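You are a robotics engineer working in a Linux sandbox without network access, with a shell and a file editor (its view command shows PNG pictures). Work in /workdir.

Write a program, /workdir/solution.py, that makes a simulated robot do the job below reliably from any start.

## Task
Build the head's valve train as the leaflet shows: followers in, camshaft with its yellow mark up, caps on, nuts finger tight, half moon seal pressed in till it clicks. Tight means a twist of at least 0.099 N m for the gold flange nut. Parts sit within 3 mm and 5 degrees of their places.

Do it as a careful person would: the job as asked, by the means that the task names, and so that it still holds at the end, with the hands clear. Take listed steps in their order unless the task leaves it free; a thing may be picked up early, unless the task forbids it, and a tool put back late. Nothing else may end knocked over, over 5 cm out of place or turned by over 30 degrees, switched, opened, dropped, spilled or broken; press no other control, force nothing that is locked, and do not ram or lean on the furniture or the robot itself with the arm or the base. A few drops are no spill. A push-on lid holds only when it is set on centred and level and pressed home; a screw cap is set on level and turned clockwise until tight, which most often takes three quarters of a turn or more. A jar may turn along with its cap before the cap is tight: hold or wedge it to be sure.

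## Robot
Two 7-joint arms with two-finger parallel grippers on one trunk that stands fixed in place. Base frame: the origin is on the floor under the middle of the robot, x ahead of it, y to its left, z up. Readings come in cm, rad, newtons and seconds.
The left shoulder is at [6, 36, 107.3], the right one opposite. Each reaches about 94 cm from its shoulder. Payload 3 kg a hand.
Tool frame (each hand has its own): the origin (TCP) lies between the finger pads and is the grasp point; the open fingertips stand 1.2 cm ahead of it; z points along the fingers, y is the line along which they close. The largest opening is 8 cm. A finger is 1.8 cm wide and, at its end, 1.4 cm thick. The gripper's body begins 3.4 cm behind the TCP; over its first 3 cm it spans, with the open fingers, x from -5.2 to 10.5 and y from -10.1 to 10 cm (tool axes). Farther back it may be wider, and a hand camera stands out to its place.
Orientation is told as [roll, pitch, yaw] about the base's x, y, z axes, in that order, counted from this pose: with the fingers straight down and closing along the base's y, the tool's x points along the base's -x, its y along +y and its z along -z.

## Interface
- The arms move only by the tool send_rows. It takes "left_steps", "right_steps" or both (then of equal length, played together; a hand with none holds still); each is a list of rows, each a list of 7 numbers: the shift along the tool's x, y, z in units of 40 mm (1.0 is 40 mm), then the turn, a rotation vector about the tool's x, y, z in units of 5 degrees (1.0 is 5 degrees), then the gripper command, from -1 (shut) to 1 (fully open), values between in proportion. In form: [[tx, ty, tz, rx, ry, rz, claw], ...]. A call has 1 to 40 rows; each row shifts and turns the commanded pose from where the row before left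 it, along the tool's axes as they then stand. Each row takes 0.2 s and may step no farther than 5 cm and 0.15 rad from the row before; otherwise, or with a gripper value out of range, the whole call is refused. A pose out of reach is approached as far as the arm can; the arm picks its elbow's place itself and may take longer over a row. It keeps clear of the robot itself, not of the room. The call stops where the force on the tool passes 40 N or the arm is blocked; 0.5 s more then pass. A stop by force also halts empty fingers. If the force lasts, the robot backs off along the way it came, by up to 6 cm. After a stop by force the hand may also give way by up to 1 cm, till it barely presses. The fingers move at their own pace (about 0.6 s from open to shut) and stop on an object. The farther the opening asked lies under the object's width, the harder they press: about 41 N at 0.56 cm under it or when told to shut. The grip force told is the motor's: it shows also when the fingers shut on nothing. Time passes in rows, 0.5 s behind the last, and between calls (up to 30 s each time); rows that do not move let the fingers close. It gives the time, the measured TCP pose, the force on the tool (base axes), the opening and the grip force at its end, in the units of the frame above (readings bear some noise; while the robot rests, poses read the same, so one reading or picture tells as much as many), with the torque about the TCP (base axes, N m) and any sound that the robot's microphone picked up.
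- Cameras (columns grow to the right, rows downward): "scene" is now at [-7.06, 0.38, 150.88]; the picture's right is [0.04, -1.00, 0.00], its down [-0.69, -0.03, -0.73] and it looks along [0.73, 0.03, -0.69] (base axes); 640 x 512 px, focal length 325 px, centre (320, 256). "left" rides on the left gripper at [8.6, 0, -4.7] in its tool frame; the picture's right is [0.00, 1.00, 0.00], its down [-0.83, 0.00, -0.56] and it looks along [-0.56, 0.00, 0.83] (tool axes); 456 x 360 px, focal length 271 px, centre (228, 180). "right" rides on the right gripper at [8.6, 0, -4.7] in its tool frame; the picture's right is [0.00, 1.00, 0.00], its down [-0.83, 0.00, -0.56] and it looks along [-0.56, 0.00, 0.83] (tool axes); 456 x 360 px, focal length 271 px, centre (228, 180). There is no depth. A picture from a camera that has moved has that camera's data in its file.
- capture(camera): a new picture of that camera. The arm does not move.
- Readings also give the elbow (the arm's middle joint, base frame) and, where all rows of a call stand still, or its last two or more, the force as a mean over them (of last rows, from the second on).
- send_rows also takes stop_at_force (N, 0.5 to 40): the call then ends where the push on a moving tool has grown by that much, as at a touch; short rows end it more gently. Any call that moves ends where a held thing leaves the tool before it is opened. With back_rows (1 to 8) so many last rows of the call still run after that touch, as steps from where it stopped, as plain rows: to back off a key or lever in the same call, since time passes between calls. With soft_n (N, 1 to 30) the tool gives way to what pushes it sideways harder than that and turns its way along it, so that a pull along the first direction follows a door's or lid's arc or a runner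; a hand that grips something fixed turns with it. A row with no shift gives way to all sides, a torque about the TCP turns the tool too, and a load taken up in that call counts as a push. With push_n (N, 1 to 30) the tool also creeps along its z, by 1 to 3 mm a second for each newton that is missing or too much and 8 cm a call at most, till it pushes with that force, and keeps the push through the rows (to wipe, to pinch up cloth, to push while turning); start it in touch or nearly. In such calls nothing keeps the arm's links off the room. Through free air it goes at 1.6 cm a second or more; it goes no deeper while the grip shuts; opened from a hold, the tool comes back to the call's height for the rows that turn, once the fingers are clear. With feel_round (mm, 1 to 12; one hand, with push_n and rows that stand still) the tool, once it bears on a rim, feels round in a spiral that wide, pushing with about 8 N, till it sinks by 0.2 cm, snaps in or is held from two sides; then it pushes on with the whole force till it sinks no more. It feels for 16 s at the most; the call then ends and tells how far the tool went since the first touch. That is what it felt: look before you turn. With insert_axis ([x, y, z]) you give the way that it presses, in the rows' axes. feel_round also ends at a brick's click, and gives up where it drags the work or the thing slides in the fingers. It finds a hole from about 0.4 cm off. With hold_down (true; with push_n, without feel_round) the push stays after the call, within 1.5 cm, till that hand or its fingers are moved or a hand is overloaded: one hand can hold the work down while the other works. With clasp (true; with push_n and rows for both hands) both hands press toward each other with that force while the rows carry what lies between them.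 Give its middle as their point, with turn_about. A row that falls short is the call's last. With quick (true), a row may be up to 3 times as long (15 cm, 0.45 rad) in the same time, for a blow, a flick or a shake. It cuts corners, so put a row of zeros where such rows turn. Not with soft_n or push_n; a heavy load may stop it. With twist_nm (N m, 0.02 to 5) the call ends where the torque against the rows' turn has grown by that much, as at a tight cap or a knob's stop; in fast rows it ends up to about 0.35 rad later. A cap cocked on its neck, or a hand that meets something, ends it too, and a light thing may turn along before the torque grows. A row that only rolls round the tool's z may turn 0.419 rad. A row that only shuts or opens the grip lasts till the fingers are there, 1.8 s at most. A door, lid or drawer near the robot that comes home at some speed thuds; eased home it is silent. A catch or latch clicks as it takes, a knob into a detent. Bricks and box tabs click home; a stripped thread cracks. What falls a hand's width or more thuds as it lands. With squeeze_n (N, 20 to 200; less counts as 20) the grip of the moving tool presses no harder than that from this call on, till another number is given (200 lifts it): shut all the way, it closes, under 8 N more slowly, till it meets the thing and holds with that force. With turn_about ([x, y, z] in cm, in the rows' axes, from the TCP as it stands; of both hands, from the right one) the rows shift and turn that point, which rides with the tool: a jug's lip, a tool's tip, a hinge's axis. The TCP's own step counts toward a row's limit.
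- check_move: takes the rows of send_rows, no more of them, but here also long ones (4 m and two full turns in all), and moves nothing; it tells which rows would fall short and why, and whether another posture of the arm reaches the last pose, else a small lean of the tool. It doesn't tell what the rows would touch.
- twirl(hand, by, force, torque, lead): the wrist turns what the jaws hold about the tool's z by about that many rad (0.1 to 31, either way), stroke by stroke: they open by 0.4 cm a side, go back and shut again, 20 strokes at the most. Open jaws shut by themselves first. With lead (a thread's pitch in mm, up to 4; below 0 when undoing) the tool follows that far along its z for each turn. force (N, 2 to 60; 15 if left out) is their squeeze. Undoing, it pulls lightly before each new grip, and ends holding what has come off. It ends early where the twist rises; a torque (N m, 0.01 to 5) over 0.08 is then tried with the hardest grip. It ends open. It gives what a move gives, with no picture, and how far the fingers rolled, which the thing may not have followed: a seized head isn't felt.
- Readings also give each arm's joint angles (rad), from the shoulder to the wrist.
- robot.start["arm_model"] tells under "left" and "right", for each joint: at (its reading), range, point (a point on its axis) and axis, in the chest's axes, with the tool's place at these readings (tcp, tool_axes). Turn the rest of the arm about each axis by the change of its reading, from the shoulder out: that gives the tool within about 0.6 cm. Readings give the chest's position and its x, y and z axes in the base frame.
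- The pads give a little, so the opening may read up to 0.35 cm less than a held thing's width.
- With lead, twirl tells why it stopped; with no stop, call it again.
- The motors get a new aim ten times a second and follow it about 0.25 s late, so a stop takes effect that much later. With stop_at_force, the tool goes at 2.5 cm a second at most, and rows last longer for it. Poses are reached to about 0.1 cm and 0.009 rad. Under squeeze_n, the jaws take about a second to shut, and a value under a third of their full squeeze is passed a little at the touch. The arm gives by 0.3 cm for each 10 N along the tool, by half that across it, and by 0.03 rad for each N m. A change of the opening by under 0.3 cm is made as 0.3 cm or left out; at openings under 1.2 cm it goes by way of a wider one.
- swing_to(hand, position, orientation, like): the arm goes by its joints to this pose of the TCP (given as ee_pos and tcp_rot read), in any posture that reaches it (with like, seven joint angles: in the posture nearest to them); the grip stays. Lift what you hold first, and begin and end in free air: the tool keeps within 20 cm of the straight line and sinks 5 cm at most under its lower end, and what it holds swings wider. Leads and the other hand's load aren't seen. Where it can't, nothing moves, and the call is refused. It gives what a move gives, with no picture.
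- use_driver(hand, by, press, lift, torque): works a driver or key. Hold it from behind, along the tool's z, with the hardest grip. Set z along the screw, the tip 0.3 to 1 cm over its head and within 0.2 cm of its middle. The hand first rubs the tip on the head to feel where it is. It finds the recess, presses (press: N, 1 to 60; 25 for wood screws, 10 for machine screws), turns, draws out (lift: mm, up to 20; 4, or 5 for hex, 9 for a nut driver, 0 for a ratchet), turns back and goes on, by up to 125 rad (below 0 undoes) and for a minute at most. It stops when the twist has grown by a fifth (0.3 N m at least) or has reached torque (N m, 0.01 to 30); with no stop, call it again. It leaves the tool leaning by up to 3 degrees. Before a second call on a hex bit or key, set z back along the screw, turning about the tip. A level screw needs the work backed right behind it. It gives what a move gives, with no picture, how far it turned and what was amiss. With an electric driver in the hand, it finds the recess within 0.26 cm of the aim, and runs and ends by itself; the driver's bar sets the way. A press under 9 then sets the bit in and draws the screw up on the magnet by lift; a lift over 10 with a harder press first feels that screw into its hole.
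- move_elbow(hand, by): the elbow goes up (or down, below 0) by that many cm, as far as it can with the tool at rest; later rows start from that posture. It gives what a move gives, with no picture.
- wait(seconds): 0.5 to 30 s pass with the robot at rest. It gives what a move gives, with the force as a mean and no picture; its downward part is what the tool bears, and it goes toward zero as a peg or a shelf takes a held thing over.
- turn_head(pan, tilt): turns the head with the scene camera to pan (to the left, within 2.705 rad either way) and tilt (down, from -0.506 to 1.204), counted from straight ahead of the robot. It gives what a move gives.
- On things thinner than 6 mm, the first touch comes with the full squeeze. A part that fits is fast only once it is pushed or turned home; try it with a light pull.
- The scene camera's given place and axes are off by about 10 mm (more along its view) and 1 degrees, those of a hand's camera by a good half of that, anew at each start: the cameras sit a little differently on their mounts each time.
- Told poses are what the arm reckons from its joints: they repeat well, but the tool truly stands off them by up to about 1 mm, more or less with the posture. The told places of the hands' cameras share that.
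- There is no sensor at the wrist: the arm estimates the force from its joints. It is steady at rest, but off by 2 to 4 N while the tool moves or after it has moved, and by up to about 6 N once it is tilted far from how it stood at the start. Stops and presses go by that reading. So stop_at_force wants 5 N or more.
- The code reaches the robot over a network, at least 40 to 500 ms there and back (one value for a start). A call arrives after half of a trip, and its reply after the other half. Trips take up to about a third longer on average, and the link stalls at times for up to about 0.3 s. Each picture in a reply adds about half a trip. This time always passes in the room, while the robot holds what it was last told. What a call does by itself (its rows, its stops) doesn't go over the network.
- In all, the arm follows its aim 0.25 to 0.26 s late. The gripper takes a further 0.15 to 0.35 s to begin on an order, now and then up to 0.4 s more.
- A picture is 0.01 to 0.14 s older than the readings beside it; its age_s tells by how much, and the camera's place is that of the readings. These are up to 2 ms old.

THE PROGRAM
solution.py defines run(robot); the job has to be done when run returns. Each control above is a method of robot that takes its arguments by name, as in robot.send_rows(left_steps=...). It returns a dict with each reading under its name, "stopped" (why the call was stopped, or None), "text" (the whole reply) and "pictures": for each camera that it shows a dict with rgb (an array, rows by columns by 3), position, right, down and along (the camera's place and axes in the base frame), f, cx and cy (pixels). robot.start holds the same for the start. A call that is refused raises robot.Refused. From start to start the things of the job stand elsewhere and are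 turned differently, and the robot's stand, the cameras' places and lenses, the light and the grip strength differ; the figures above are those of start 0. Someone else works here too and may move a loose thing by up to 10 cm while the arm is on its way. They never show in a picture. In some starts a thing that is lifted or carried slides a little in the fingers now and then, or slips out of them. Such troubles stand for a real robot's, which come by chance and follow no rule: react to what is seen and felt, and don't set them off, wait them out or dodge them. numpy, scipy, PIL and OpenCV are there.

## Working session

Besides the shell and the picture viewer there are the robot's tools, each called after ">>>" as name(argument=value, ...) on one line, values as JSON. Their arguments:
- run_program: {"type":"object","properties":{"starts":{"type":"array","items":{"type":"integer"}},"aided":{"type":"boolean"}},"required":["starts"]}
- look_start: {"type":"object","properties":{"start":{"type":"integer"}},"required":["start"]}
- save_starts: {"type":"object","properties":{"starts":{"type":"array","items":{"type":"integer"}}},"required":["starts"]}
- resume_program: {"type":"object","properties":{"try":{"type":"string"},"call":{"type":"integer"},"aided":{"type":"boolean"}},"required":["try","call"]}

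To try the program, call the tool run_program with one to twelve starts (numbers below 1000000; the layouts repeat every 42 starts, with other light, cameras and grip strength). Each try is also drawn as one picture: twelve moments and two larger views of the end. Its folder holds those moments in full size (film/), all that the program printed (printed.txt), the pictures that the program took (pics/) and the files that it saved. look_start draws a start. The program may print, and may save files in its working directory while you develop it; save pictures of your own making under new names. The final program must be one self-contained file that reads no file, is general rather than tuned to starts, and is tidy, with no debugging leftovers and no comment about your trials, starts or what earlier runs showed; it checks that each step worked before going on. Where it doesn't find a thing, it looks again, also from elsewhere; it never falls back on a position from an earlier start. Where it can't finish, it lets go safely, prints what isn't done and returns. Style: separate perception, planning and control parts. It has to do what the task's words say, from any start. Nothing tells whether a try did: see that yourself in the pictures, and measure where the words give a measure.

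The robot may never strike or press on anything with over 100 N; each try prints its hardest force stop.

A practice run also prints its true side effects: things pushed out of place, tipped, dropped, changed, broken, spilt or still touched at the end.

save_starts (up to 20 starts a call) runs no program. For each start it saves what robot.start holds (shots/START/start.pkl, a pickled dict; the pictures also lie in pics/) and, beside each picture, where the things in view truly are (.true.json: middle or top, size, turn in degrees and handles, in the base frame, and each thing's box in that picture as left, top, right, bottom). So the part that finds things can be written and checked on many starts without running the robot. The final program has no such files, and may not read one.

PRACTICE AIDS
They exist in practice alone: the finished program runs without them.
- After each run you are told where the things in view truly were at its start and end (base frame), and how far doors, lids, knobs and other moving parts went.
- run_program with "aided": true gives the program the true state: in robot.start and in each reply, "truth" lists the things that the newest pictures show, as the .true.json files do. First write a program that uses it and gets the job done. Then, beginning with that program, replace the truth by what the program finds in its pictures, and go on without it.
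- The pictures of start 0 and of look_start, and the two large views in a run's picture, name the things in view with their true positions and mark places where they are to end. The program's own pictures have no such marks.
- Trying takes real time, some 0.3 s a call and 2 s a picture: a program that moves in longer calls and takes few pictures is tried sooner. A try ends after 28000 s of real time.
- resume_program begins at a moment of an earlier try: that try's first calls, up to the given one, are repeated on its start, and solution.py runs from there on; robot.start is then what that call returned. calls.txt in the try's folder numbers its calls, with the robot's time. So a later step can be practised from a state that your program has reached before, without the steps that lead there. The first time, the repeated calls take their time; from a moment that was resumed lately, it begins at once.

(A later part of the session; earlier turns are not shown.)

```bash
cd /workdir/dev/src; cat d_finding.py
```

```text
def peaks(scores, apart, floor, count):
    """Row and column of the highest local maxima."""
    highest = cv2.dilate(scores, np.ones((2 * apart + 1,) * 2, np.uint8))
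    cells = np.argwhere((scores >= highest) & (scores > floor))
    return cells[np.argsort(-scores[tuple(cells.T)])[:count]]


def bolt_holes_near(view, centre, radius):
    """Points of a level plane that look like one of the head's bolt holes, the best first."""
    scale = 10
    colours, points, shown = view.plan(centre, radius, scale)
    distance = np.hypot(*np.mgrid[-8:9, -8:9]) / scale
    template = np.clip((distance - BOLT_HOLE_RADIUS) * 6 + 0.5, 0, 1).astype(np.float32)
    scores = np.pad(cv2.matchTemplate(np.log(colours.mean(2) + 10), template, cv2.TM_CCOEFF_NORMED), 8) * shown
    return points[tuple(peaks(scores, 8, 0.65, 40).T)]


def find_head(view):
    """A first pose of the head from the pattern of its bolt holes, or None."""
    best, most = None, 6
    pattern = BOLT_HOLES[:, 0] + 1j * BOLT_HOLES[:, 1]
    for depth in (24, 27, 30, 33, 37):
        below = view.eye - [0, 0, depth]
        spots = (bolt_holes_near(view, below, 0.9 * depth) - below) @ [1, 1j, 0]
        for (a, b), row in itertools.product(itertools.permutations(spots, 2), range(4)):
            factor = (b - a) / (pattern[row + 4] - pattern[row])
            if not 0.85 < abs(factor) < 1.15 or factor.real < 0:
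                continue
            gaps = np.abs((a + factor * (pattern - pattern[row]))[:, None] - spots)
            met = gaps.min(1) < 0.9
            if met.sum() > most:
                factor, middle = np.polyfit(pattern[met], spots[gaps.argmin(1)[met]], 1)
                place = view.eye + np.array([middle.real, middle.imag, -depth]) / abs(factor)
                best = shift(*place) @ spin(z=np.angle(factor, deg=True)) @ shift(z=-BOLT_HOLES[0, 2])
                most = met.sum()
    return best


def bolt_hole_pixel(view, near, doubt):
    """The pixel of the middle of the bolt hole near a point, or None if no round hole shows there."""
    grey = view.rgb.mean(2)
    outward = np.c_[arc(1, count=32), np.zeros(32)]
    circle = np.c_[outward[:, :2], np.ones(32)]
    radii = np.linspace(0.2, 0.8, 25)
    for centre in bolt_holes_near(view, near, doubt + 1)[:3]:
        for _ in range(4):
            spokes = sample(grey, view.project(centre + radii[:, None] * outward[:, None]))
            rise = np.maximum(np.diff(np.sqrt(spokes + 5)), 0) ** 2
            rim = rise @ (radii[1:] + radii[:-1]) / 2 / (rise.sum(1) + 1e-6)
            fit = np.linalg.lstsq(circle, rim, rcond=None)[0]
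            centre = centre + [fit[0], fit[1], 0]
        dark = spokes[:, -1].min() > 1.3 * spokes[:, 0].mean()
        if dark and np.std(rim - circle @ fit) < 0.045 and abs(fit[2] - BOLT_HOLE_RADIUS) < 0.09:
            return view.project(centre)
    return None


class Calibration:
    """Fits the head's pose and the camera's place on the hand to the bolt holes in several views."""

    PRIOR = np.array([5, 5, 5, 10, 0.7, 0.7, 0.7, 0.7, 0.7, 0.7])
    WOBBLE = np.array([0.03, 0.03, 0.03, 0.06, 0.06, 0.06])

    def __init__(self):
        self.head, self.mount = np.eye(4), CAMERA_MOUNT
        self.middle, self.prior = np.zeros(10), self.PRIOR.copy()
        self.sightings = []
        self.misfit = np.inf

    def add(self, view):
        view.mount = self.mount
        doubt = 3.0 if len(self.sightings) < 3 else 1.0
        pixels = [bolt_hole_pixel(view, hole, doubt) for hole in apply(self.head, BOLT_HOLES)]
        seen = [k for k, pixel in enumerate(pixels) if pixel is not None]
        if len(seen) >= 3:
            self.sightings.append((view, BOLT_HOLES[seen], np.array([pixels[k] for k in seen])))
            self.solve()

    def fix_height(self, height):
        """Takes in the head's height as a touch has told it."""
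        self.middle[2], self.prior[2] = height, 0.02
        self.solve()

    @staticmethod
    def poses(values):
        return shift(*values[:3]) @ spin(z=values[3]), CAMERA_MOUNT @ shift(*values[4:7]) @ spin(*values[7:10])

    def misses(self, values):
        head, mount = self.poses(values)
        return np.concatenate([
            (view.project(apply(head, holes), mount @ shift(*wobble[:3]) @ spin(*wobble[3:])) - pixels).ravel()
            for (view, holes, pixels), wobble in zip(self.sightings, values[10:].reshape(-1, 6))])

    def solve(self):
        spread = np.r_[self.prior, np.tile(self.WOBBLE, len(self.sightings))]
        middle = np.r_[self.middle, np.zeros(6 * len(self.sightings))]
        fit = least_squares(lambda v: np.r_[self.misses(v) / 0.2, (v - middle) / spread], middle, loss="soft_l1")
        self.head, self.mount = self.poses(fit.x)
        self.misfit = np.median(np.abs(self.misses(fit.x)))


def loose_freedoms(sideways, height, turn):
    return np.eye(6)[[0, 1, 2, 5]] * np.array([sideways, sideways, height, turn])[:, None]


def sighted_freedoms(part, view, sideways, height):
    """The doubt about a resting part that was seen in one picture: most along the line of sight."""
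    freedoms = loose_freedoms(sideways, height, 1.5 if part.kind is CAMSHAFT else 10)
    sight = view.eye - part.centre
    freedoms[2, :3] = sight * height / sight[2]
    return freedoms[:3] if part.kind is FOLLOWER and abs(part.pose[2, 2]) > 0.99 else freedoms


def leeway(part):
    """The angle through which a part is tried out: the longer it is, the less."""
    return min(16, 70 / part.shape.radius)


def tilt_freedoms(part):
    return np.diag([0.25, 0.25, 0.35, leeway(part), leeway(part), leeway(part) / 3])


def held_freedoms(tool, sink, turn):
    """The doubt about a held part: it may sink between the pads and turn between them."""
    across, none = tool[:3, 1], np.zeros(3)
    return np.array([[0, 0, sink, 0, 0, 0], np.r_[0.15 * across, none], np.r_[none, turn * across]])


def wooden(colours):
    red, green, blue = np.moveaxis(colours + 4, -1, 0)
    return (red > 1.3 * blue) & (green > 0.6 * red) & (green < 0.92 * red) & (blue > 0.4 * green)


def golden(colours):
    red, green, blue = np.moveaxis(colours + 4, -1, 0)
    return (blue < 0.62 * green) & (green > 0.68 * red - 4) & (green < 1.05 * red)


def colour_fit(part, view):
    """From 0 to 1, how well the picture has the part's colours where the part would be."""
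    def colours(points):
        return view.colours(apply(part.pose, points))

    if part.cradled:
        ends = wooden(colours([[x, 0, -0.84] for x in (-2.05, 2.05)]))
        others = wooden(colours([[0, 0, 0], [0, -1.8, -1.75], [0, 1.8, -1.75], [-3.5, 0, -1.75], [3.5, 0, -1.75]]))
        return ends.any() and not others.any()
    if part.kind is CAMSHAFT:
        return 0.7 if mark_angle(part.pose, view) is None else 1.0
    inner = colours(part.shape.centre + 0.7 * (visible_rows(part, view)[:, 0] - part.shape.centre))
    if part.kind is FOLLOWER and part.upright:
        inner = colours(np.c_[arc(0.8), np.full(24, 2.6)])
    if part.kind is NUT:
        return golden(inner).mean() > 0.6
    usual = np.median(inner, 0)
    grey = usual.max() < 1.35 * usual.min() + 5
    return grey and (part.kind is not SEAL or usual.mean() < np.percentile(view.rgb, 85))


def likely_places(model, colours, scale):
    """Where in a picture from above the colours allow for such a part."""
    if model.kind is NUT:
        return cv2.blur(golden(colours).astype(np.float32), (scale, scale)) > 0.3
    if model.cradled:
        _, labels, stats, _ = cv2.connectedComponentsWithStats(wooden(colours).astype(np.uint8))
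        small = (stats[:, 2:4].max(1) < 7 * scale) & (stats[:, 4] > 0.3 * scale ** 2)
        return cv2.distanceTransform((~small[labels]).astype(np.uint8), cv2.DIST_L2, 3) < 2.2 * scale
    return True


def likeness(part, views):
    """How well some pictures show a part as it is thought to lie, from 0 to 1."""
    return np.mean([agreement(part, view) * colour_fit(part, view) for view in views])


def match_maps(model, yaws, view, centre, radius, scale):
    """For each yaw, how well a picture bears out a part that rests at each point round a centre."""
    part, size = model.resting(*centre), model.shape.radius
    level = np.percentile(apply(part.pose, visible_rows(part, view)[:, 0])[:, 2], 70)
    colours, _, shown = view.plan(np.r_[centre[:2], level], radius + size, scale)
    field = edge_field(colours) * shown
    half = int(size * scale * 1.3) + 3
    scores = np.zeros((len(yaws), *field.shape), np.float32)
    for score, yaw in zip(scores, yaws):
        part = model.resting(*centre, yaw)
        rows = visible_rows(part, view)
        spots, ahead, darker = (
            on_level(apply(part.pose, rows[:, 0] + 0.01 * step), view.eye, level) - (centre[0] + 1j * centre[1])
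            for step in (0, rows[:, 1], rows[:, 3]))
        normals = 1j * (ahead - spots) / np.abs(ahead - spots)
        bright = -normals * np.sign(((darker - spots) * normals.conj()).real) * rows[:, 3].any(1)
        cells = np.clip(np.round(np.c_[spots.imag, spots.real] * scale).astype(int) + half, 0, 2 * half)
        weights = 1 / np.sum((normals[:, None] * normals.conj()).real ** 8, 1)
        score += correlate(field ** 2, cells, weights * normals ** 2, half) + correlate(field, cells, weights * bright, half)
        score /= weights @ (1 + np.abs(bright))
    scores *= likely_places(model, colours, scale)
    return scores


def spot_parts(model, views, centre, radius, count, rises=None):
    """Where, round a point of a level surface, pictures show a part in the model's posture.

    With rises, the part may rest that much higher; the search is then finer, and its finds may lie close together.
    """
    scale = 4 if model.kind is CAMSHAFT else 9 if rises is None else 15
    rises, apart = ([0], scale) if rises is None else (rises, 2)
    span = model.kind.symmetry if abs(model.pose[2, 2]) > 0.99 else 360
    yaws = np.arange(0, span, min(15, np.degrees(0.24 / min(model.shape.radius, 7.5))))
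    scores = 0
    for view in views:
        maps = match_maps(model, yaws, view, centre, radius, scale)
        sight = model.resting(*centre).centre - view.eye
        scores += np.array([np.roll(maps, np.round(rise * scale * sight[:2] / sight[2]).astype(int), (2, 1)) for rise in rises])
    steps = (np.arange(scores.shape[2]) - scores.shape[2] // 2) / scale
    best = scores.max((0, 1)) * (np.hypot(*np.meshgrid(steps, steps)) < radius) / len(views)
    found = []
    for row, column in peaks(best, apart, 0.05, count):
        rise, yaw = np.unravel_index(scores[:, :, row, column].argmax(), scores.shape[:2])
        found.append(model.resting(*centre + [steps[column], steps[row], rises[rise]], yaws[yaw]))
    return found


def clearest(parts, views):
    return sorted(parts, key=lambda part: -likeness(part, views))


def sight_parts(kind, view, level, count):
    """The upright parts that one picture seems to show on a level surface, the clearest first."""
    sight = view.sights(view.middle - [0, view.focal * sin(8)])
    centre = view.eye + sight * (level - view.eye[2]) / sight[2]
    models = [Part(kind, np.eye(4), cradled) for cradled in {False, kind is SEAL}]
    found = [part for model in models for part in spot_parts(model, [view], centre, 18, count)]
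    return clearest([align(part, [view], sighted_freedoms(part, view, 0.3, 0.7)) for part in found], [view])


def identify(kind, views, point, possible):
    """The part, in any possible posture, that best explains some pictures of a place from all round; or None."""
    models = [Part(kind, spin(x=tilt)) for tilt in kind.tilts] + [Part(kind, np.eye(4), True)] * (kind is SEAL)
    found = []
    for model in models:
        in_head = point[2] - (model.centre[2] - model.foot) + np.array([-1.6, 0, 1.6])
        levels, rise = (in_head, 0.75) if point[2] > FLOOR_Z - 3 else (BENCH_Z + np.array([0.3, 1.2]), 0.45)
        guesses = [part for level in levels for part in spot_parts(
            model, views, np.r_[point[:2], level], 3.8, 36, np.arange(-rise, rise + 0.1, 0.15))]
        guesses = clearest(filter(possible, guesses), views)[:3]
        found += [align(part, views, loose_freedoms(0.2, 0.2, 0.4 * leeway(part))) for part in guesses]
    found = clearest(filter(possible, found), views)[:4]
    tilted = [align(part, views, tilt_freedoms(part)) for part in found]
    return max(filter(possible, found + tilted), key=lambda part: likeness(part, views) / (1.1 if part in tilted else 1), default=None)


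def changes(before, after, known, size):
    """Pixels round which a picture differs from an earlier one from nearly the same pose, the plainest first.

    Where known parts are or were, a change counts for less. The size is that of the change sought, in pixels.
    """
    pixels = np.stack(np.meshgrid(*map(np.arange, after.rgb.shape[1::-1])), -1).astype(float)
    points = after.eye + 22 * after.sights(pixels)
    old, new = (np.log(cv2.GaussianBlur(rgb, (0, 0), 1.2) + 15) for rgb in (before.colours(points), after.rgb))
    new -= cv2.GaussianBlur(np.clip(new - old, -0.3, 0.3), (0, 0), 40)
    patch = np.ones((4, 4), np.uint8)
    excess = np.maximum(new - cv2.dilate(old, patch), cv2.erode(old, patch) - new).max(2)
    weights = (before.shows(points) & after.shows(points)).astype(np.float32)
    expected = np.zeros_like(weights)
    for part in known:
        for prism in part.shape.prisms:
            corners = np.clip(after.project(apply(part.pose, prism.corners)), -2000, 2000)
            cv2.fillConvexPoly(expected, cv2.convexHull(corners.astype(np.int32)), 1)
    weights *= 1 - 0.8 * cv2.dilate(expected, np.ones((9, 9), np.uint8))
    scores = cv2.GaussianBlur(weights * np.clip(excess / 0.12 - 0.3, 0, 1), (0, 0), size / 2)
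    return peaks(scores, round(size), 0.14, 3)[:, ::-1].astype(float)


def on_level(points, eye, level):
    """Where the lines from the eye through points meet a level plane, as x + iy."""
    return (eye + (points - eye) * ((level - eye[2]) / (points[:, 2:] - eye[2]))) @ [1, 1j, 0]


def correlate(field, cells, values, half):
    kernel = np.zeros((2 * half + 1,) * 2, complex)
    np.add.at(kernel, tuple(cells.T), values)
    return sum(cv2.filter2D(part(field).astype(np.float32), -1, part(kernel).astype(np.float32))
               for part in (np.real, np.imag))


def mark_angle(pose, view):
    """By how much a camshaft is rolled about its y away from this pose, or None if its mark does not show."""
    angles = np.arange(-180.0, 180.0, 0.5)
    ring = np.c_[MARK_RADIUS * sin(angles), np.full(len(angles), SPROCKET_Y), MARK_RADIUS * cos(angles)]
    facing = (ring * [1, 0, 1]) @ apply(inverse(pose), view.eye) > 0
    colours = view.colours(apply(pose, ring))
    yellow = golden(colours) & (colours[:, 1] > 50) & facing & view.shows(apply(pose, ring))
    spread = np.mean(np.exp(1j * np.radians(angles[yellow]))) if yellow.sum() > 8 else 0
    return np.angle(spread, deg=True) if abs(spread) > 0.98 else None


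def bare_spots(views, relief):
    """Rows of x, y, level and the room round it for the bare bench that the pictures show round the head."""
    scale = 4
    plans = [view.plan(np.array([0, 0, BENCH_Z]), 40, scale) for view in views]
    points = plans[0][1]
    by_head = (np.abs(points[..., 0]) < 20) & (np.abs(points[..., 1] - 7) < 22)
    bare = np.zeros(points.shape[:2], bool)
    for view, (colours, _, shown) in zip(views, plans):
        tones = np.log(cv2.GaussianBlur(colours, (0, 0), 1) + 8)
        slope = np.hypot(cv2.Sobel(tones, -1, 1, 0), cv2.Sobel(tones, -1, 0, 1)).max(2) / 8 * scale
        smooth = shown & (slope < 0.3) & (points[..., 0] < 12) & ~wooden(colours)
        smooth[smooth] = ~relief.hides(points[smooth], view.eye)
        if np.sum(smooth & by_head) > 30 * scale ** 2:
            change = tones - np.median(tones[smooth & by_head], 0)
            bare |= smooth & (np.ptp(change, axis=2) < 0.1) & (np.abs(change.mean(2) + 0.1) < 0.6)
    room = cv2.distanceTransform(bare.astype(np.uint8), cv2.DIST_L2, 5) / scale
    return np.c_[points[room > 1.5], room[room > 1.5]]
```

```bash
cd /workdir/dev/src; cat e_planning.py
```

```text
# ============================================================================
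# Planning: which arm takes a part, with which grip, and along which way
# ============================================================================

REACH = 71.2
YAW_RANGE = 152
UPPER_ARM, FOREARM = 32.66, 39.28
UNKNOWN_TOP = BENCH_Z + 5


def wrist_at(arm, poses):
    """Where the wrist's joints meet: behind the tool, and off its axis toward the shoulder."""
    axes = poses[..., :3, 2]
    behind = poses[..., :3, 3] - WRIST_BACK * axes
    inward = arm.shoulder - behind
    inward = inward - np.sum(inward * axes, -1, keepdims=True) * axes
    return behind + WRIST_OFFSET * inward / np.linalg.norm(inward, axis=-1, keepdims=True)


def stretch(arm, poses):
    """The distance from the shoulder to the wrist, which sets what the arm can reach."""
    return np.linalg.norm(wrist_at(arm, poses) - arm.shoulder, axis=-1)


def easy_yaw(arm, positions):
    """The tool's yaw at which the wrist is in the middle of its travel."""
    way = positions - arm.shoulder
    return np.degrees(np.arctan2(way[..., 1], way[..., 0])) - 45 * arm.sign


def wrist_turn(arm, poses):
    yaws = np.degrees(np.arctan2(-poses[..., 1, 0], -poses[..., 0, 0]))
    return wrap(yaws - easy_yaw(arm, poses[..., :3, 3]))


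def corner_angle(side, other_side, opposite):
    return np.degrees(np.arccos(np.clip((side ** 2 + other_side ** 2 - opposite ** 2) / (2 * side * other_side), -1, 1)))


def posture_cost(arm, poses, reach=REACH):
    """How near each tool pose brings an arm with its elbow up to a joint's end or to a singularity."""
    way = wrist_at(arm, poses) - arm.shoulder
    span, level = np.linalg.norm(way, axis=1), np.linalg.norm(way[:, :2], axis=1)
    outward = way * [1, 1, 0] / level[:, None]
    slope = np.degrees(np.arctan2(level, -way[:, 2]))
    shoulder_lean = 165.4 - slope - corner_angle(UPPER_ARM, span, FOREARM)
    forearm_lean = slope - corner_angle(FOREARM, span, UPPER_ARM) - 12.1
    bend = forearm_lean - np.degrees(np.arctan2(np.sum(poses[:, :3, 2] * outward, 1), -poses[:, 2, 2]))
    forearm = outward * sin(forearm_lean)[:, None] - np.outer(cos(forearm_lean), [0, 0, 1])
    x, y, _ = np.einsum("nij,ni->jn", poses[:, :3, :3], forearm)
    turns = np.abs(wrist_turn(arm, poses))
    leaning_turns = np.abs(wrap(np.degrees(np.arctan2(-y, -x)) + 45 * arm.sign))
    costs = (0.5 * np.maximum(span - 69.5, 0) + 0.02 * np.maximum(np.maximum(turns, leaning_turns) - 135, 0)
             + 0.1 * np.maximum(28 - bend, 0) + 0.2 * np.maximum(12 - bend, 0) + 0.15 * np.maximum(10 - shoulder_lean, 0))
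    able = (span < reach) & (turns < YAW_RANGE) & np.where(bend > 10, leaning_turns < YAW_RANGE + 10, bend > -29)
    return np.where(able, costs, np.inf)


def within_reach(arm, pose):
    """The pose, drawn toward the shoulder as far as the arm needs."""
    inward = (arm.shoulder - pose[:3, 3]) * [1, 1, 0]
    while stretch(arm, pose) > REACH + 0.2:
        pose = shift(*0.2 * inward / np.linalg.norm(inward)) @ pose
    return pose


def bearings(arm, pose):
    """A tool pose as the shoulder sees it: heading, distance, height, the two leans, and the twist."""
    x, y, z = pose[:3, 3] - arm.shoulder
    heading = np.degrees(np.arctan2(y, x))
    rotation = Rotation.from_matrix((spin(z=-heading) @ pose @ FINGERS_DOWN)[:3, :3])
    twist = wrap(2 * np.degrees(np.arctan2(*rotation.as_quat()[2:])) + 45 * arm.sign) - 45 * arm.sign
    lean = (rotation * Rotation.from_euler("z", -twist, degrees=True)).as_rotvec(degrees=True)
    return np.array([heading, np.hypot(x, y), z, *lean[:2], twist])


def glide(arm, start, goal, step=4.0):
    """The poses from one to another in an arc round the shoulder, with the wrist turning the way that it can."""
    def poses(count):
        return [shift(*arm.shoulder) @ spin(z=heading) @ shift(distance, 0, z) @ spin(*lean) @ spin(z=twist) @ FINGERS_DOWN
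                for heading, distance, z, *lean, twist in np.linspace(bearings(arm, start), bearings(arm, goal), count + 1)]

    sample = np.array(poses(6))
    changes = inverse(sample[:-1]) @ sample[1:]
    turn = np.degrees(Rotation.from_matrix(changes[:, :3, :3]).magnitude()).max()
    return poses(int(6 * max(np.linalg.norm(changes[:, :3, 3], axis=1).max() / step, turn / 8)) + 1)[1:]


class Relief:
    """The heights of what stands on the bench, as a map in the head's frame."""

    CELL, HALF = 0.2, 60

    def __init__(self, parts, rest):
        tops = [(apply(pose, [[x + i * dx, y + j * dy, top] for i in (-1, 1) for j in (-1, 1)]))
                for pose, blocks in [(np.eye(4), FIXED_BLOCKS), (RACK_POSE, RACK_BLOCKS), (rest, REST_BLOCKS)]
                if pose is not None for x, y, dx, dy, top in blocks]
        tops += [apply(part.pose, prism.corners) for part in parts for prism in part.shape.prisms]
        heights = np.full((round(2 * self.HALF / self.CELL),) * 2, BENCH_Z, np.float32)
        for corners in sorted(tops, key=lambda corners: corners[:, 2].max()):
            cv2.fillConvexPoly(heights, cv2.convexHull(self.cells(corners)), float(corners[:, 2].max()))
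        self.lean = cv2.erode(heights, np.ones((3, 3), np.uint8))
        self.tight, self.roomy = (
            cv2.dilate(heights, cv2.getStructuringElement(cv2.MORPH_ELLIPSE, (size, size))) for size in (3, 13))

    def cells(self, points):
        cells = np.round((points[..., :2] + self.HALF) / self.CELL)
        return np.clip(cells, 0, 2 * self.HALF / self.CELL - 1).astype(np.int32)

    def hides(self, points, eye):
        """Which points lie in or behind something, as seen from the eye."""
        rays = points[..., None, :] + np.linspace(0, 0.9, 60)[:, None] ** 2 * (eye - points[..., None, :])
        columns, rows = np.moveaxis(self.cells(rays), -1, 0)
        return np.any(rays[..., 2] < self.lean[rows, columns] - 0.25, -1)

    def hit(self, eye, sight, height):
        """Where a line of sight first comes within a height of the map."""
        points = eye + np.arange(5, 60, 0.1)[:, None] * sight
        columns, rows = self.cells(points).T
        return points[np.argmax(points[:, 2] < self.lean[rows, columns] + height)]

    def room(self, points):
        """How high each set of points is over the map: reckoned tightly, and with a margin to the sides."""
        columns, rows = np.moveaxis(self.cells(points), -1, 0)
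        return [(points[..., 2] - heights[rows, columns]).min(-1) for heights in (self.tight, self.roomy)]


def placed(poses, points):
    return points @ poses[:, :3, :3].transpose(0, 2, 1) + poses[:, None, :3, 3]


def hand_at(arm, poses):
    """For each tool pose, points on the hand's body and on the forearm's end."""
    wrists = wrist_at(arm, poses)
    ahead = (wrists - arm.shoulder) * [1, 1, 0]
    ahead /= np.linalg.norm(ahead, axis=1, keepdims=True)
    axes = np.stack([ahead, np.cross(ahead, [0, 0, arm.sign]), 0 * ahead + [0, 0, 1]], 1)
    return np.concatenate([placed(poses, HAND_BODY), wrists[:, None] + FOREARM_END @ axes], 1)


def rack_gap(arm, poses):
    """How far the wrist is from the rack for each tool pose."""
    (x, y, half_x, half_y, top), = RACK_BLOCKS
    wrists = apply(inverse(RACK_POSE), wrist_at(arm, poses))
    beyond = np.c_[np.abs(wrists[:, :2] - [x, y]) - [half_x, half_y], wrists[:, 2] - top]
    return np.linalg.norm(np.maximum(beyond, 0), axis=1) - WRIST_RADIUS


def strain(arm, relief, poses, opening, reach=REACH):
    """How awkward each tool pose is; infinite where the arm cannot take it or the hand would hit something."""
    costs = posture_cost(arm, poses, reach) + 0.35 * np.maximum(4.5 - rack_gap(arm, poses), 0) ** 2
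    able = np.isfinite(costs)
    body = hand_at(arm, poses[able])
    (body_room, body_margin), (finger_room, _) = (
        relief.room(body), relief.room(placed(poses[able], finger_points(opening))))
    lowest = body[..., 2].min(1)
    cramped = 0.4 * np.maximum(UNKNOWN_TOP - lowest, 0) + 0.5 * np.clip(0.3 - body_margin, 0, 1.5)
    costs[able] += np.where((body_room > 0) & (finger_room > 0) & (lowest > BENCH_Z + 1.6), cramped, np.inf)
    for pose in arm.shunned:
        costs += 10 * np.all(np.abs(poses - pose)[:, :3] < np.c_[np.full((3, 3), 0.3), (1.5, 1.5, 4.5)], (1, 2))
    return costs


def route(arm, relief, goal, load, clearance=1.5, pace=4.0):
    """The poses from where the arm is to a goal: up as far as needed, across, and down."""
    start = arm.aim
    across = np.array([within_reach(arm, pose) for pose in [start] + glide(arm, start, goal, 1.0)])
    ahead = np.vstack([finger_points(arm.gap), finger_points(max(arm.gap, arm.opening)), load])
    points = np.concatenate([hand_at(arm, across), placed(across, ahead)], 1)
    clear = np.minimum(relief.room(points)[1], points[..., 2].min(1) - BENCH_Z - 1.3)
    height = np.max(across[:, 2, 3] + clearance - clear)
    first, last = (within_reach(arm, shift(z=max(0, height - pose[2, 3])) @ pose) for pose in (start, goal))
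    way = [within_reach(arm, pose) for pose in glide(arm, first, last, pace)]
    if first[2, 3] > start[2, 3]:
        way = [within_reach(arm, pose) for pose in glide(arm, start, shift(z=height - start[2, 3]) @ start, 2.0)] + [first] + way
    if last[2, 3] > goal[2, 3]:
        way += [last] * 2 + [within_reach(arm, pose) for pose in glide(arm, shift(z=height - goal[2, 3]) @ goal, goal, 2.0)]
    return [step for before, after in zip([start] + way, way + [goal]) for step in glide(arm, before, after, 4.8)]


def looking_at(point, distance, yaw, pitch, roll=0):
    """The tool pose whose camera has a point in the middle of its free view."""
    tool = tool_pose((0, 0, 0), yaw, pitch, roll)
    return shift(*point - apply(tool @ CAMERA_MOUNT, [0, -distance * sin(8), distance * cos(8)])) @ tool


def plan_blind_look(arm, point):
    """A tool pose that looks down on a point from so high that nothing on the bench is in the way, or None."""
    choices = np.array(list(itertools.product(range(0, 360, 30), (36, 25))))
    poses = np.array([looking_at(point, 32.5, *choice) for choice in choices])
    costs = posture_cost(arm, poses) + np.abs(sin(choices[:, 0])) + 0.15 * (36 - choices[:, 1])
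    return poses[costs.argmin()] if np.isfinite(costs.min()) else None


def plan_head_look(arm, relief, turn, pitch):
    """A tool pose with about this turn of the wrist and this pitch that shows many bolt holes, or None."""
    choices = np.array(list(itertools.product((0, -5, 5, -10, 10), (22, 26), range(-5, 56, 10), range(-30, 31, 15))))
    yaw = easy_yaw(arm, np.zeros(3)) - arm.sign * turn
    poses = np.array([looking_at([0, y, FLOOR_Z], distance, yaw, *lean) for y, distance, *lean in choices])
    cameras = poses @ CAMERA_MOUNT
    across, down, depth = np.moveaxis(placed(inverse(cameras), BOLT_HOLES), -1, 0)
    sights = cameras[:, None, :3, 3] - BOLT_HOLES
    steep = sights[..., 2] > cos(36) * np.linalg.norm(sights, axis=2)
    shown = np.sum(steep & (np.abs(across / depth) < 0.75) & (np.abs(down / depth + 0.13) < 0.44), 1)
    costs = strain(arm, relief, shift(z=-3) @ poses, 8) + np.abs(choices[:, 2:] - [pitch, 0]) @ [0.12, 0.04] - shown
    costs[(shown < 3) | (stretch(arm, poses) > REACH)] = np.inf
    return poses[costs.argmin()] if np.isfinite(costs.min()) else None


def plan_look(arms, relief, point, distance, unlike=()):
    """The arm and the tool pose that look down on a point best, and unlike cameras at some other places."""
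    choices = np.array(list(itertools.product((distance, distance + 4, distance + 9), range(0, 360, 30), (42, 32, 20, 5))))
    poses = np.array([looking_at(point, *choice) for choice in choices])
    eyes = (poses @ CAMERA_MOUNT)[:, :3, 3]
    flaws = 0.25 * (choices[:, 0] - distance) + 0.1 * (42 - choices[:, 2])
    flaws += [5 * relief.hides(point + [0, 0, 1], eye) for eye in eyes]
    for other in unlike:
        flaws += [0.15 * max(0, 40 + 5 * len(unlike) - angle_between(eye - point, other - point)) for eye in eyes]
    costs = np.array([strain(arm, relief, shift(z=-2) @ poses, 8) + flaws + 0.7 * arm.parked
                      + np.abs(wrist_turn(arm, poses) - wrist_turn(arm, arm.aim)) / 200 for arm in arms])
    if not np.isfinite(costs.min()):
        raise Trouble("no camera gets over that place")
    side, best = np.unravel_index(costs.argmin(), costs.shape)
    return arms[side], poses[best]


def tips_on(point, yaw, pitch):
    """The tool pose in which the lowest edge of the shut fingers lies on a point."""
    tool = tool_pose((0, 0, 0), yaw, pitch)
    return shift(*point - apply(tool, [-0.9 * np.sign(pitch), 0, 1.2])) @ tool


def plan_press(arms, relief, points, yaws):
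    """The arm and the tool pose that set the shut fingers on one of some points most squarely."""
    choices = list(itertools.product(points, yaws, (0, -8, 8, -15, 15, -22, 22)))
    poses = np.array([tips_on(np.array(point), yaw, pitch) for point, yaw, pitch in choices])
    leans = np.array([abs(pitch) for _, _, pitch in choices])
    costs = np.array([strain(arm, relief, shift(z=0.4) @ poses, 0) + leans / 5 + arm.parked for arm in arms])
    if not np.isfinite(costs.min()):
        raise Trouble("no fingertip gets to that place")
    side, best = np.unravel_index(costs.argmin(), costs.shape)
    return arms[side], poses[best]


@dataclass(eq=False)
class Grip:
    """The tool's pose in a part's frame, and the part's width between the pads.

    A grip that is not square reaches farther, but is only good for shifting a part on the bench.
    """

    pose: np.ndarray
    width: float
    cost: float
    square: bool = True


def grip_from_above(tips, yaw, pitch, width, roll=0, twist=0, aside=0.0, cost=0.0):
    """A grip on a part's z axis, or aside from it along y, with the fingertips' lowest corner at a given height."""
    height = tips + 1.2 * cos(pitch) + 0.9 * abs(sin(pitch))
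    slant = np.hypot(roll, twist)
    return Grip(tool_pose((0, aside, height), yaw + twist, pitch, roll), width, cost + (pitch / 22) ** 2 + slant / 2, slant == 0)


PITCHES = (0, -5, 5, -8, 8, -11, 11, -15, 15, -19, 19, -23, 23, -27, 27, 32)
SLANTS = [(pitch, roll) for pitch in range(-24, 25, 6) for roll in range(-21, 22, 3) if roll]
DEPTHS = [(0.95, 0), (1.3, 1.5), (1.7, 4)]
GRIPS = {
    FOLLOWER: [grip_from_above(tips, 0, pitch, 3.0, cost=cost) for tips, cost in DEPTHS for pitch in PITCHES]
    + [grip_from_above(1.0, 0, pitch, 3.0, roll) for pitch, roll in SLANTS],
    CAP: [grip_from_above(1.3, 0, pitch, 1.6) for pitch in PITCHES]
    + [grip_from_above(1.1, 0, pitch, 1.6, roll) for pitch, roll in SLANTS if abs(roll) < 16],
    NUT: [grip_from_above(0.3, 0, pitch, 1.3) for pitch in PITCHES],
    SEAL: [grip_from_above(-0.85, 0, pitch, 1.3) for pitch in PITCHES]
    + [grip_from_above(-0.85, 0, pitch, 1.3, roll, twist) for pitch, roll in SLANTS for twist in (0, -6, 6, -14, 14, -22, 22)]
    + [grip_from_above(-0.45 - abs(pitch) / 90, 90, pitch, 3.35, aside=aside) for pitch in PITCHES[:9] for aside in (-0.15, 0.15)]
    + [grip_from_above(-0.45 - abs(pitch) / 150, 90, pitch, 3.35, roll, cost=2) for pitch, roll in SLANTS if abs(roll) < 7],
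    CAMSHAFT: [Grip(tool_pose((0, -4.75, 0), yaw, 0, roll) @ shift(z=-0.3), 2.2, (roll / 30) ** 2)
               for yaw in (90, -90) for roll in range(-45, 46, 5)],
}
OPEN_TO_TAKE, OPEN_TO_LEAVE = 1.3, 0.7


def alike(kind, pose):
    """All the poses in which a part looks as it does in this one."""
    return np.array([pose @ spin(z=angle) for angle in range(0, 360, kind.symmetry)])


def rate_grips(choices, relief, kind, pose, slack):
    """For each pair of arm and grip that can have a part in this pose: the cost, and the tool's pose."""
    rated, poses = {}, alike(kind, pose)
    for (arm, width), group in itertools.groupby(choices, lambda choice: (choice[0], choice[1].width)):
        grips = [grip for _, grip in group]
        tools = poses @ np.array([grip.pose for grip in grips])[:, None]
        costs = strain(arm, relief, tools.reshape(-1, 4, 4), width + slack).reshape(len(grips), -1)
        for grip, options, ratings in zip(grips, tools, costs + np.abs(wrist_turn(arm, tools)) / 500):
            if np.isfinite(ratings.min()):
                rated[arm, grip] = ratings.min() + grip.cost / 2, options[ratings.argmin()]
    return rated


@dataclass
class Leg:
    """One carry of a part: to its goal or, if it is not the last leg, to a place on the bench, where it may topple."""

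    arm: object
    grip: Grip
    take: np.ndarray
    leave: np.ndarray
    last: bool
    cost: float
    topples: bool = False

    def grasps(self, gap):
        """Whether fingers at this gap have the part as planned; a pinch may turn it as it closes."""
        least, most = (-0.38 * self.grip.width, 1.15) if self.topples else (-0.4, 0.12 if self.grip.square else 0.3)
        return least < gap - self.grip.width < most


def legs_between(takes, leaves, last, further=0.0):
    return [Leg(*choice, takes[choice][1], leaves[choice][1], last, takes[choice][0] + leaves[choice][0] + further)
            for choice in takes if choice in leaves]


def cheapest(legs):
    return min(legs, key=lambda leg: leg.cost, default=None)


def rate_goal(arms, relief, kind, goal):
    square = [grip for grip in GRIPS[kind] if grip.square]
    return rate_grips(itertools.product(arms, square), relief, kind, goal, OPEN_TO_LEAVE)


def plan_direct(arms, relief, part, goal):
    """The best way to carry a part to its goal in one leg, or None."""
    leaves = rate_goal(arms, relief, part.kind, goal)
    return cheapest(legs_between(rate_grips(leaves, relief, part.kind, part.pose, OPEN_TO_TAKE), leaves, True))


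def remoteness(arms, points):
    """How far points are from the farther shoulder."""
    return np.max([np.linalg.norm(points[..., :2] - arm.shoulder[:2], axis=-1) for arm in arms], 0)


def resting_spots(arms, relief, part, spots):
    """Of spots of (x, y, level, room), those that take a part, each with a cost; the handiest come first.

    A good spot is roomy, near the part, and well away from the bench's front edge.
    """
    size = np.linalg.norm((part.kind.shape.points - part.kind.shape.centre)[:, :2], axis=1).max()
    spots = spots[spots[:, 3] > size + 0.5]
    spots = spots[relief.room(spots[:, None, :3] + np.c_[arc(size), np.full(24, 0.1)])[1] > 0]
    costs = (np.maximum(2 + size - spots[:, 3], 0) + 0.25 * np.maximum(-15 - spots[:, 0], 0)
             + 0.04 * np.linalg.norm(spots[:, :2] - part.centre[:2], axis=1))
    chosen = []
    for k in np.argsort(costs + 0.25 * np.maximum(remoteness(arms, spots) - 76, 0)):
        if len(chosen) < 60 and all(np.linalg.norm(spots[k, :2] - other[:2]) > 1.8 for other, _ in chosen):
            chosen.append((spots[k, :3], costs[k]))
    return chosen


def plan_relay(arms, relief, part, goal, spots):
    """A leg to a place on the bench from where another arm or another grip does better, or None."""
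    kind = part.kind
    for square in (True, False):
        choices = itertools.product(arms, [grip for grip in GRIPS[kind] if grip.square == square])
        takes = rate_grips(choices, relief, kind, part.pose, OPEN_TO_TAKE)
        if takes:
            break
    takes = dict(sorted(takes.items(), key=lambda item: item[1][0])[:12])
    leaves = rate_goal(arms, relief, kind, goal)
    legs = []
    spots = resting_spots(arms, relief, part, spots) if takes and leaves else []
    for (spot, cramped), yaw in itertools.product(spots, range(0, kind.symmetry, 30)):
        place = Part(kind, np.eye(4)).resting(*spot, yaw).pose
        onward = cheapest(legs_between(rate_grips(leaves, relief, kind, place, OPEN_TO_TAKE + 0.4), leaves, True))
        if onward or remoteness(arms, place[:3, 3]) < remoteness(arms, part.centre) - 3:
            further = cramped + (onward.cost if onward else 20)
            legs += legs_between(takes, rate_grips(takes, relief, kind, place, OPEN_TO_TAKE), False, further)
        if sum(leg.cost < 20 for leg in legs) > 150:
            break
    return cheapest(legs)


SPROCKET_GRIPS = [Grip(spin(y=lean) @ tool_pose((0, SPROCKET_Y, 3.2), yaw), 0.7, (lean / 30) ** 2)
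                  for yaw in (0, 180) for lean in range(-40, 41, 5)]


def plan_roll(arms, relief, camshaft, roll):
    """A leg that pinches the sprocket and takes back a camshaft's roll, or as much of it as is easy; or None."""
    legs = []
    leaves = rate_grips(itertools.product(arms, SPROCKET_GRIPS), relief, CAMSHAFT, camshaft.pose, OPEN_TO_TAKE)
    for turn in np.arange(min(abs(roll), 60), 0, -10):
        takes = rate_grips(leaves, relief, CAMSHAFT, camshaft.pose @ spin(y=turn * np.sign(roll)), OPEN_TO_TAKE)
        legs += legs_between(takes, leaves, False, abs(roll) / turn * 3)
    return cheapest(legs)


def about_axis(pose, start, goal):
    """The poses from one to another that is turned from it about the y axis of a pose."""
    change = inverse(pose) @ goal @ inverse(start) @ pose
    turn = Rotation.from_matrix(change[:3, :3]).as_rotvec(degrees=True)[1]
    return [pose @ spin(y=angle) @ inverse(pose) @ start for angle in np.linspace(0, turn, int(abs(turn) / 3) + 2)]


def plan_to_rest(arms, relief, camshaft, rest):
    """A leg that lays the camshaft on its rest, however that rolls it, or None."""
    choices = list(itertools.product(arms, GRIPS[CAMSHAFT]))
    takes, leaves = (rate_grips(choices, relief, CAMSHAFT, pose, OPEN_TO_TAKE) for pose in (camshaft.pose, rest))
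    return cheapest([Leg(arm, grip, take, leave, False, cost + further)
                     for (arm, grip), (cost, take) in takes.items() for (other, end), (further, leave) in leaves.items()
                     if other is arm and grip.pose[1, 0] * end.pose[1, 0] > 0])


# Where a part can be pinched however it lies: a point between the pads, their line and the width, in its frame.
PINCHES = {
    FOLLOWER: [((0, 0, z), (0, 1, 0), 3.0) for z in (0.6, 1.28, 1.95)]
    + [((0, 0, 1.28), (0, 0, 1), 2.6), ((0, 0, 1.28), (0, 0.757, 0.653), 3.9)],
    CAP: [((0, 0, 1), (1, 0, 0), 6.7)] + [((x, 0, 1.3), (0, 1, 0), 1.6) for x in (-2.2, 0, 2.2)],
    NUT: [((0, 0, 0.55), (0, 1, 0), 1.4), ((0, 0, 0.55), (1, 0, 0), 1.5), ((0, 0, 0.55), (0, 0, 1), 1.1)],
    SEAL: [((0, 0, -0.3), (1, 0, 0), 3.35), ((0, 0, -0.7), (0, 1, 0), 1.3)],
}
PINCH_PITCHES = np.arange(-25, 51, 5)


def pinches(arm, relief, part):
    """The tool's pose and the grip for each way in which an arm can pinch a part as it lies.

    The pads close level, and turn a part that lies askew square to them.
    """
    leans = list(itertools.product(PINCH_PITCHES, (0, 0.45, 0.9)))
    tools = np.array([spin(y=pitch) @ FINGERS_DOWN @ shift(z=-back) for pitch, back in leans])
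    flaws = np.array([(pitch / 45) ** 2 + 2 * back ** 2 for pitch, back in leans])
    for (point, line, width), pose, sense in itertools.product(PINCHES[part.kind], alike(part.kind, part.pose), (1, -1)):
        x, y, z = sense * pose[:3, :3] @ line
        askew = np.degrees(np.arctan2(z, np.hypot(x, y)))
        if abs(askew) < 24:
            middle = shift(*apply(pose, point)) @ spin(z=np.degrees(np.arctan2(-x, y)))
            costs = strain(arm, relief, middle @ tools, min(8, width + OPEN_TO_TAKE)) + flaws + abs(askew) / 6 + (width > 3.5)
            hand = np.vstack([finger_points(width + OPEN_TO_TAKE), HAND_BODY + [0, 0, 0.4]])
            able = np.isfinite(costs) & (placed(middle @ tools, hand)[..., 2].min(1) > part.foot + 0.12)
            for tool, cost in zip(tools[able], costs[able]):
                yield middle @ tool, Grip(inverse(part.pose) @ middle @ spin(x=askew) @ tool, width, cost, False)


def plan_rescue(arms, relief, part, spots):
    """A leg that takes a fallen or hemmed-in part to a free spot and leaves it as upright as the hand can, or None."""
    leaving = np.array([tool_pose((0, 0, 0), 0, pitch) for pitch in PINCH_PITCHES])
    options = []
    for arm in arms:
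        for take, grip in pinches(arm, relief, part):
            tilts = np.degrees(np.arccos(np.clip(leaving[:, 2, :3] @ grip.pose[2, :3], -1, 1)))
            costs = grip.cost + tilts / 8 + (PINCH_PITCHES / 45) ** 2 + 2 * (PINCH_PITCHES < -20)
            options += [(costs[k], arm, grip, take, leaving[k]) for k in np.argsort(costs)[:3]]
    spots = resting_spots(arms, relief, part, spots)[:25]
    legs = []
    for cost, arm, grip, take, lean in sorted(options, key=lambda option: option[0])[:120] if spots else []:
        held = part.at(lean @ inverse(grip.pose))
        sink = min(held.foot, apply(lean, finger_points(grip.width))[:, 2].min())
        lean = shift(*-held.centre[:2], -sink) @ lean
        leaves = np.array([shift(*spot) @ spin(z=yaw) @ lean for spot, _ in spots for yaw in range(0, 360, 30)])
        costs = cost + strain(arm, relief, leaves, grip.width + OPEN_TO_LEAVE) + np.repeat([each for _, each in spots], 12)
        if np.isfinite(costs.min()):
            legs.append(Leg(arm, grip, take, leaves[costs.argmin()], False, costs.min(), True))
        if len(legs) >= 12:
            break
    return cheapest(legs)


@dataclass
class Strokes:
    """How a nut is turned: from the first yaw clockwise by the sweep, again and again."""

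    arm: object
    pitch: float
    first: float
    sweep: float


def nut_tool(stud, tips, yaw, pitch):
    return shift(*stud[:2]) @ grip_from_above(tips, yaw, pitch, 1.3).pose


def plan_strokes(arms, relief, stud, tips):
    """The arm and the lean that turn a nut farthest in one stroke with the least lean."""
    options = []
    turns = np.arange(-150, 151, 10)
    for arm, pitch in itertools.product(arms, (0, -5, -10, -15, -20, -24, 10, 20, 28)):
        yaws = easy_yaw(arm, stud) + turns
        poses = np.array([nut_tool(stud, tips, yaw, pitch) for yaw in yaws])
        costs = strain(arm, relief, poses, 2.2, REACH - 0.6 if pitch else REACH)
        for sweep in (60, 120, 180, 240):
            windows = np.lib.stride_tricks.sliding_window_view(costs + np.abs(turns) / 1000, sweep // 10 + 1).max(1)
            cost = windows.min() + 180 / sweep + (pitch / 18) ** 2 + 0.5 * bool(pitch) + 0.3 * arm.parked
            options.append((cost, Strokes(arm, pitch, yaws[windows.argmin()] + sweep, sweep)))
    cost, strokes = min(options, key=lambda option: option[0])
    if not np.isfinite(cost):
        raise Trouble("no arm can turn the nut")
    return strokes
```

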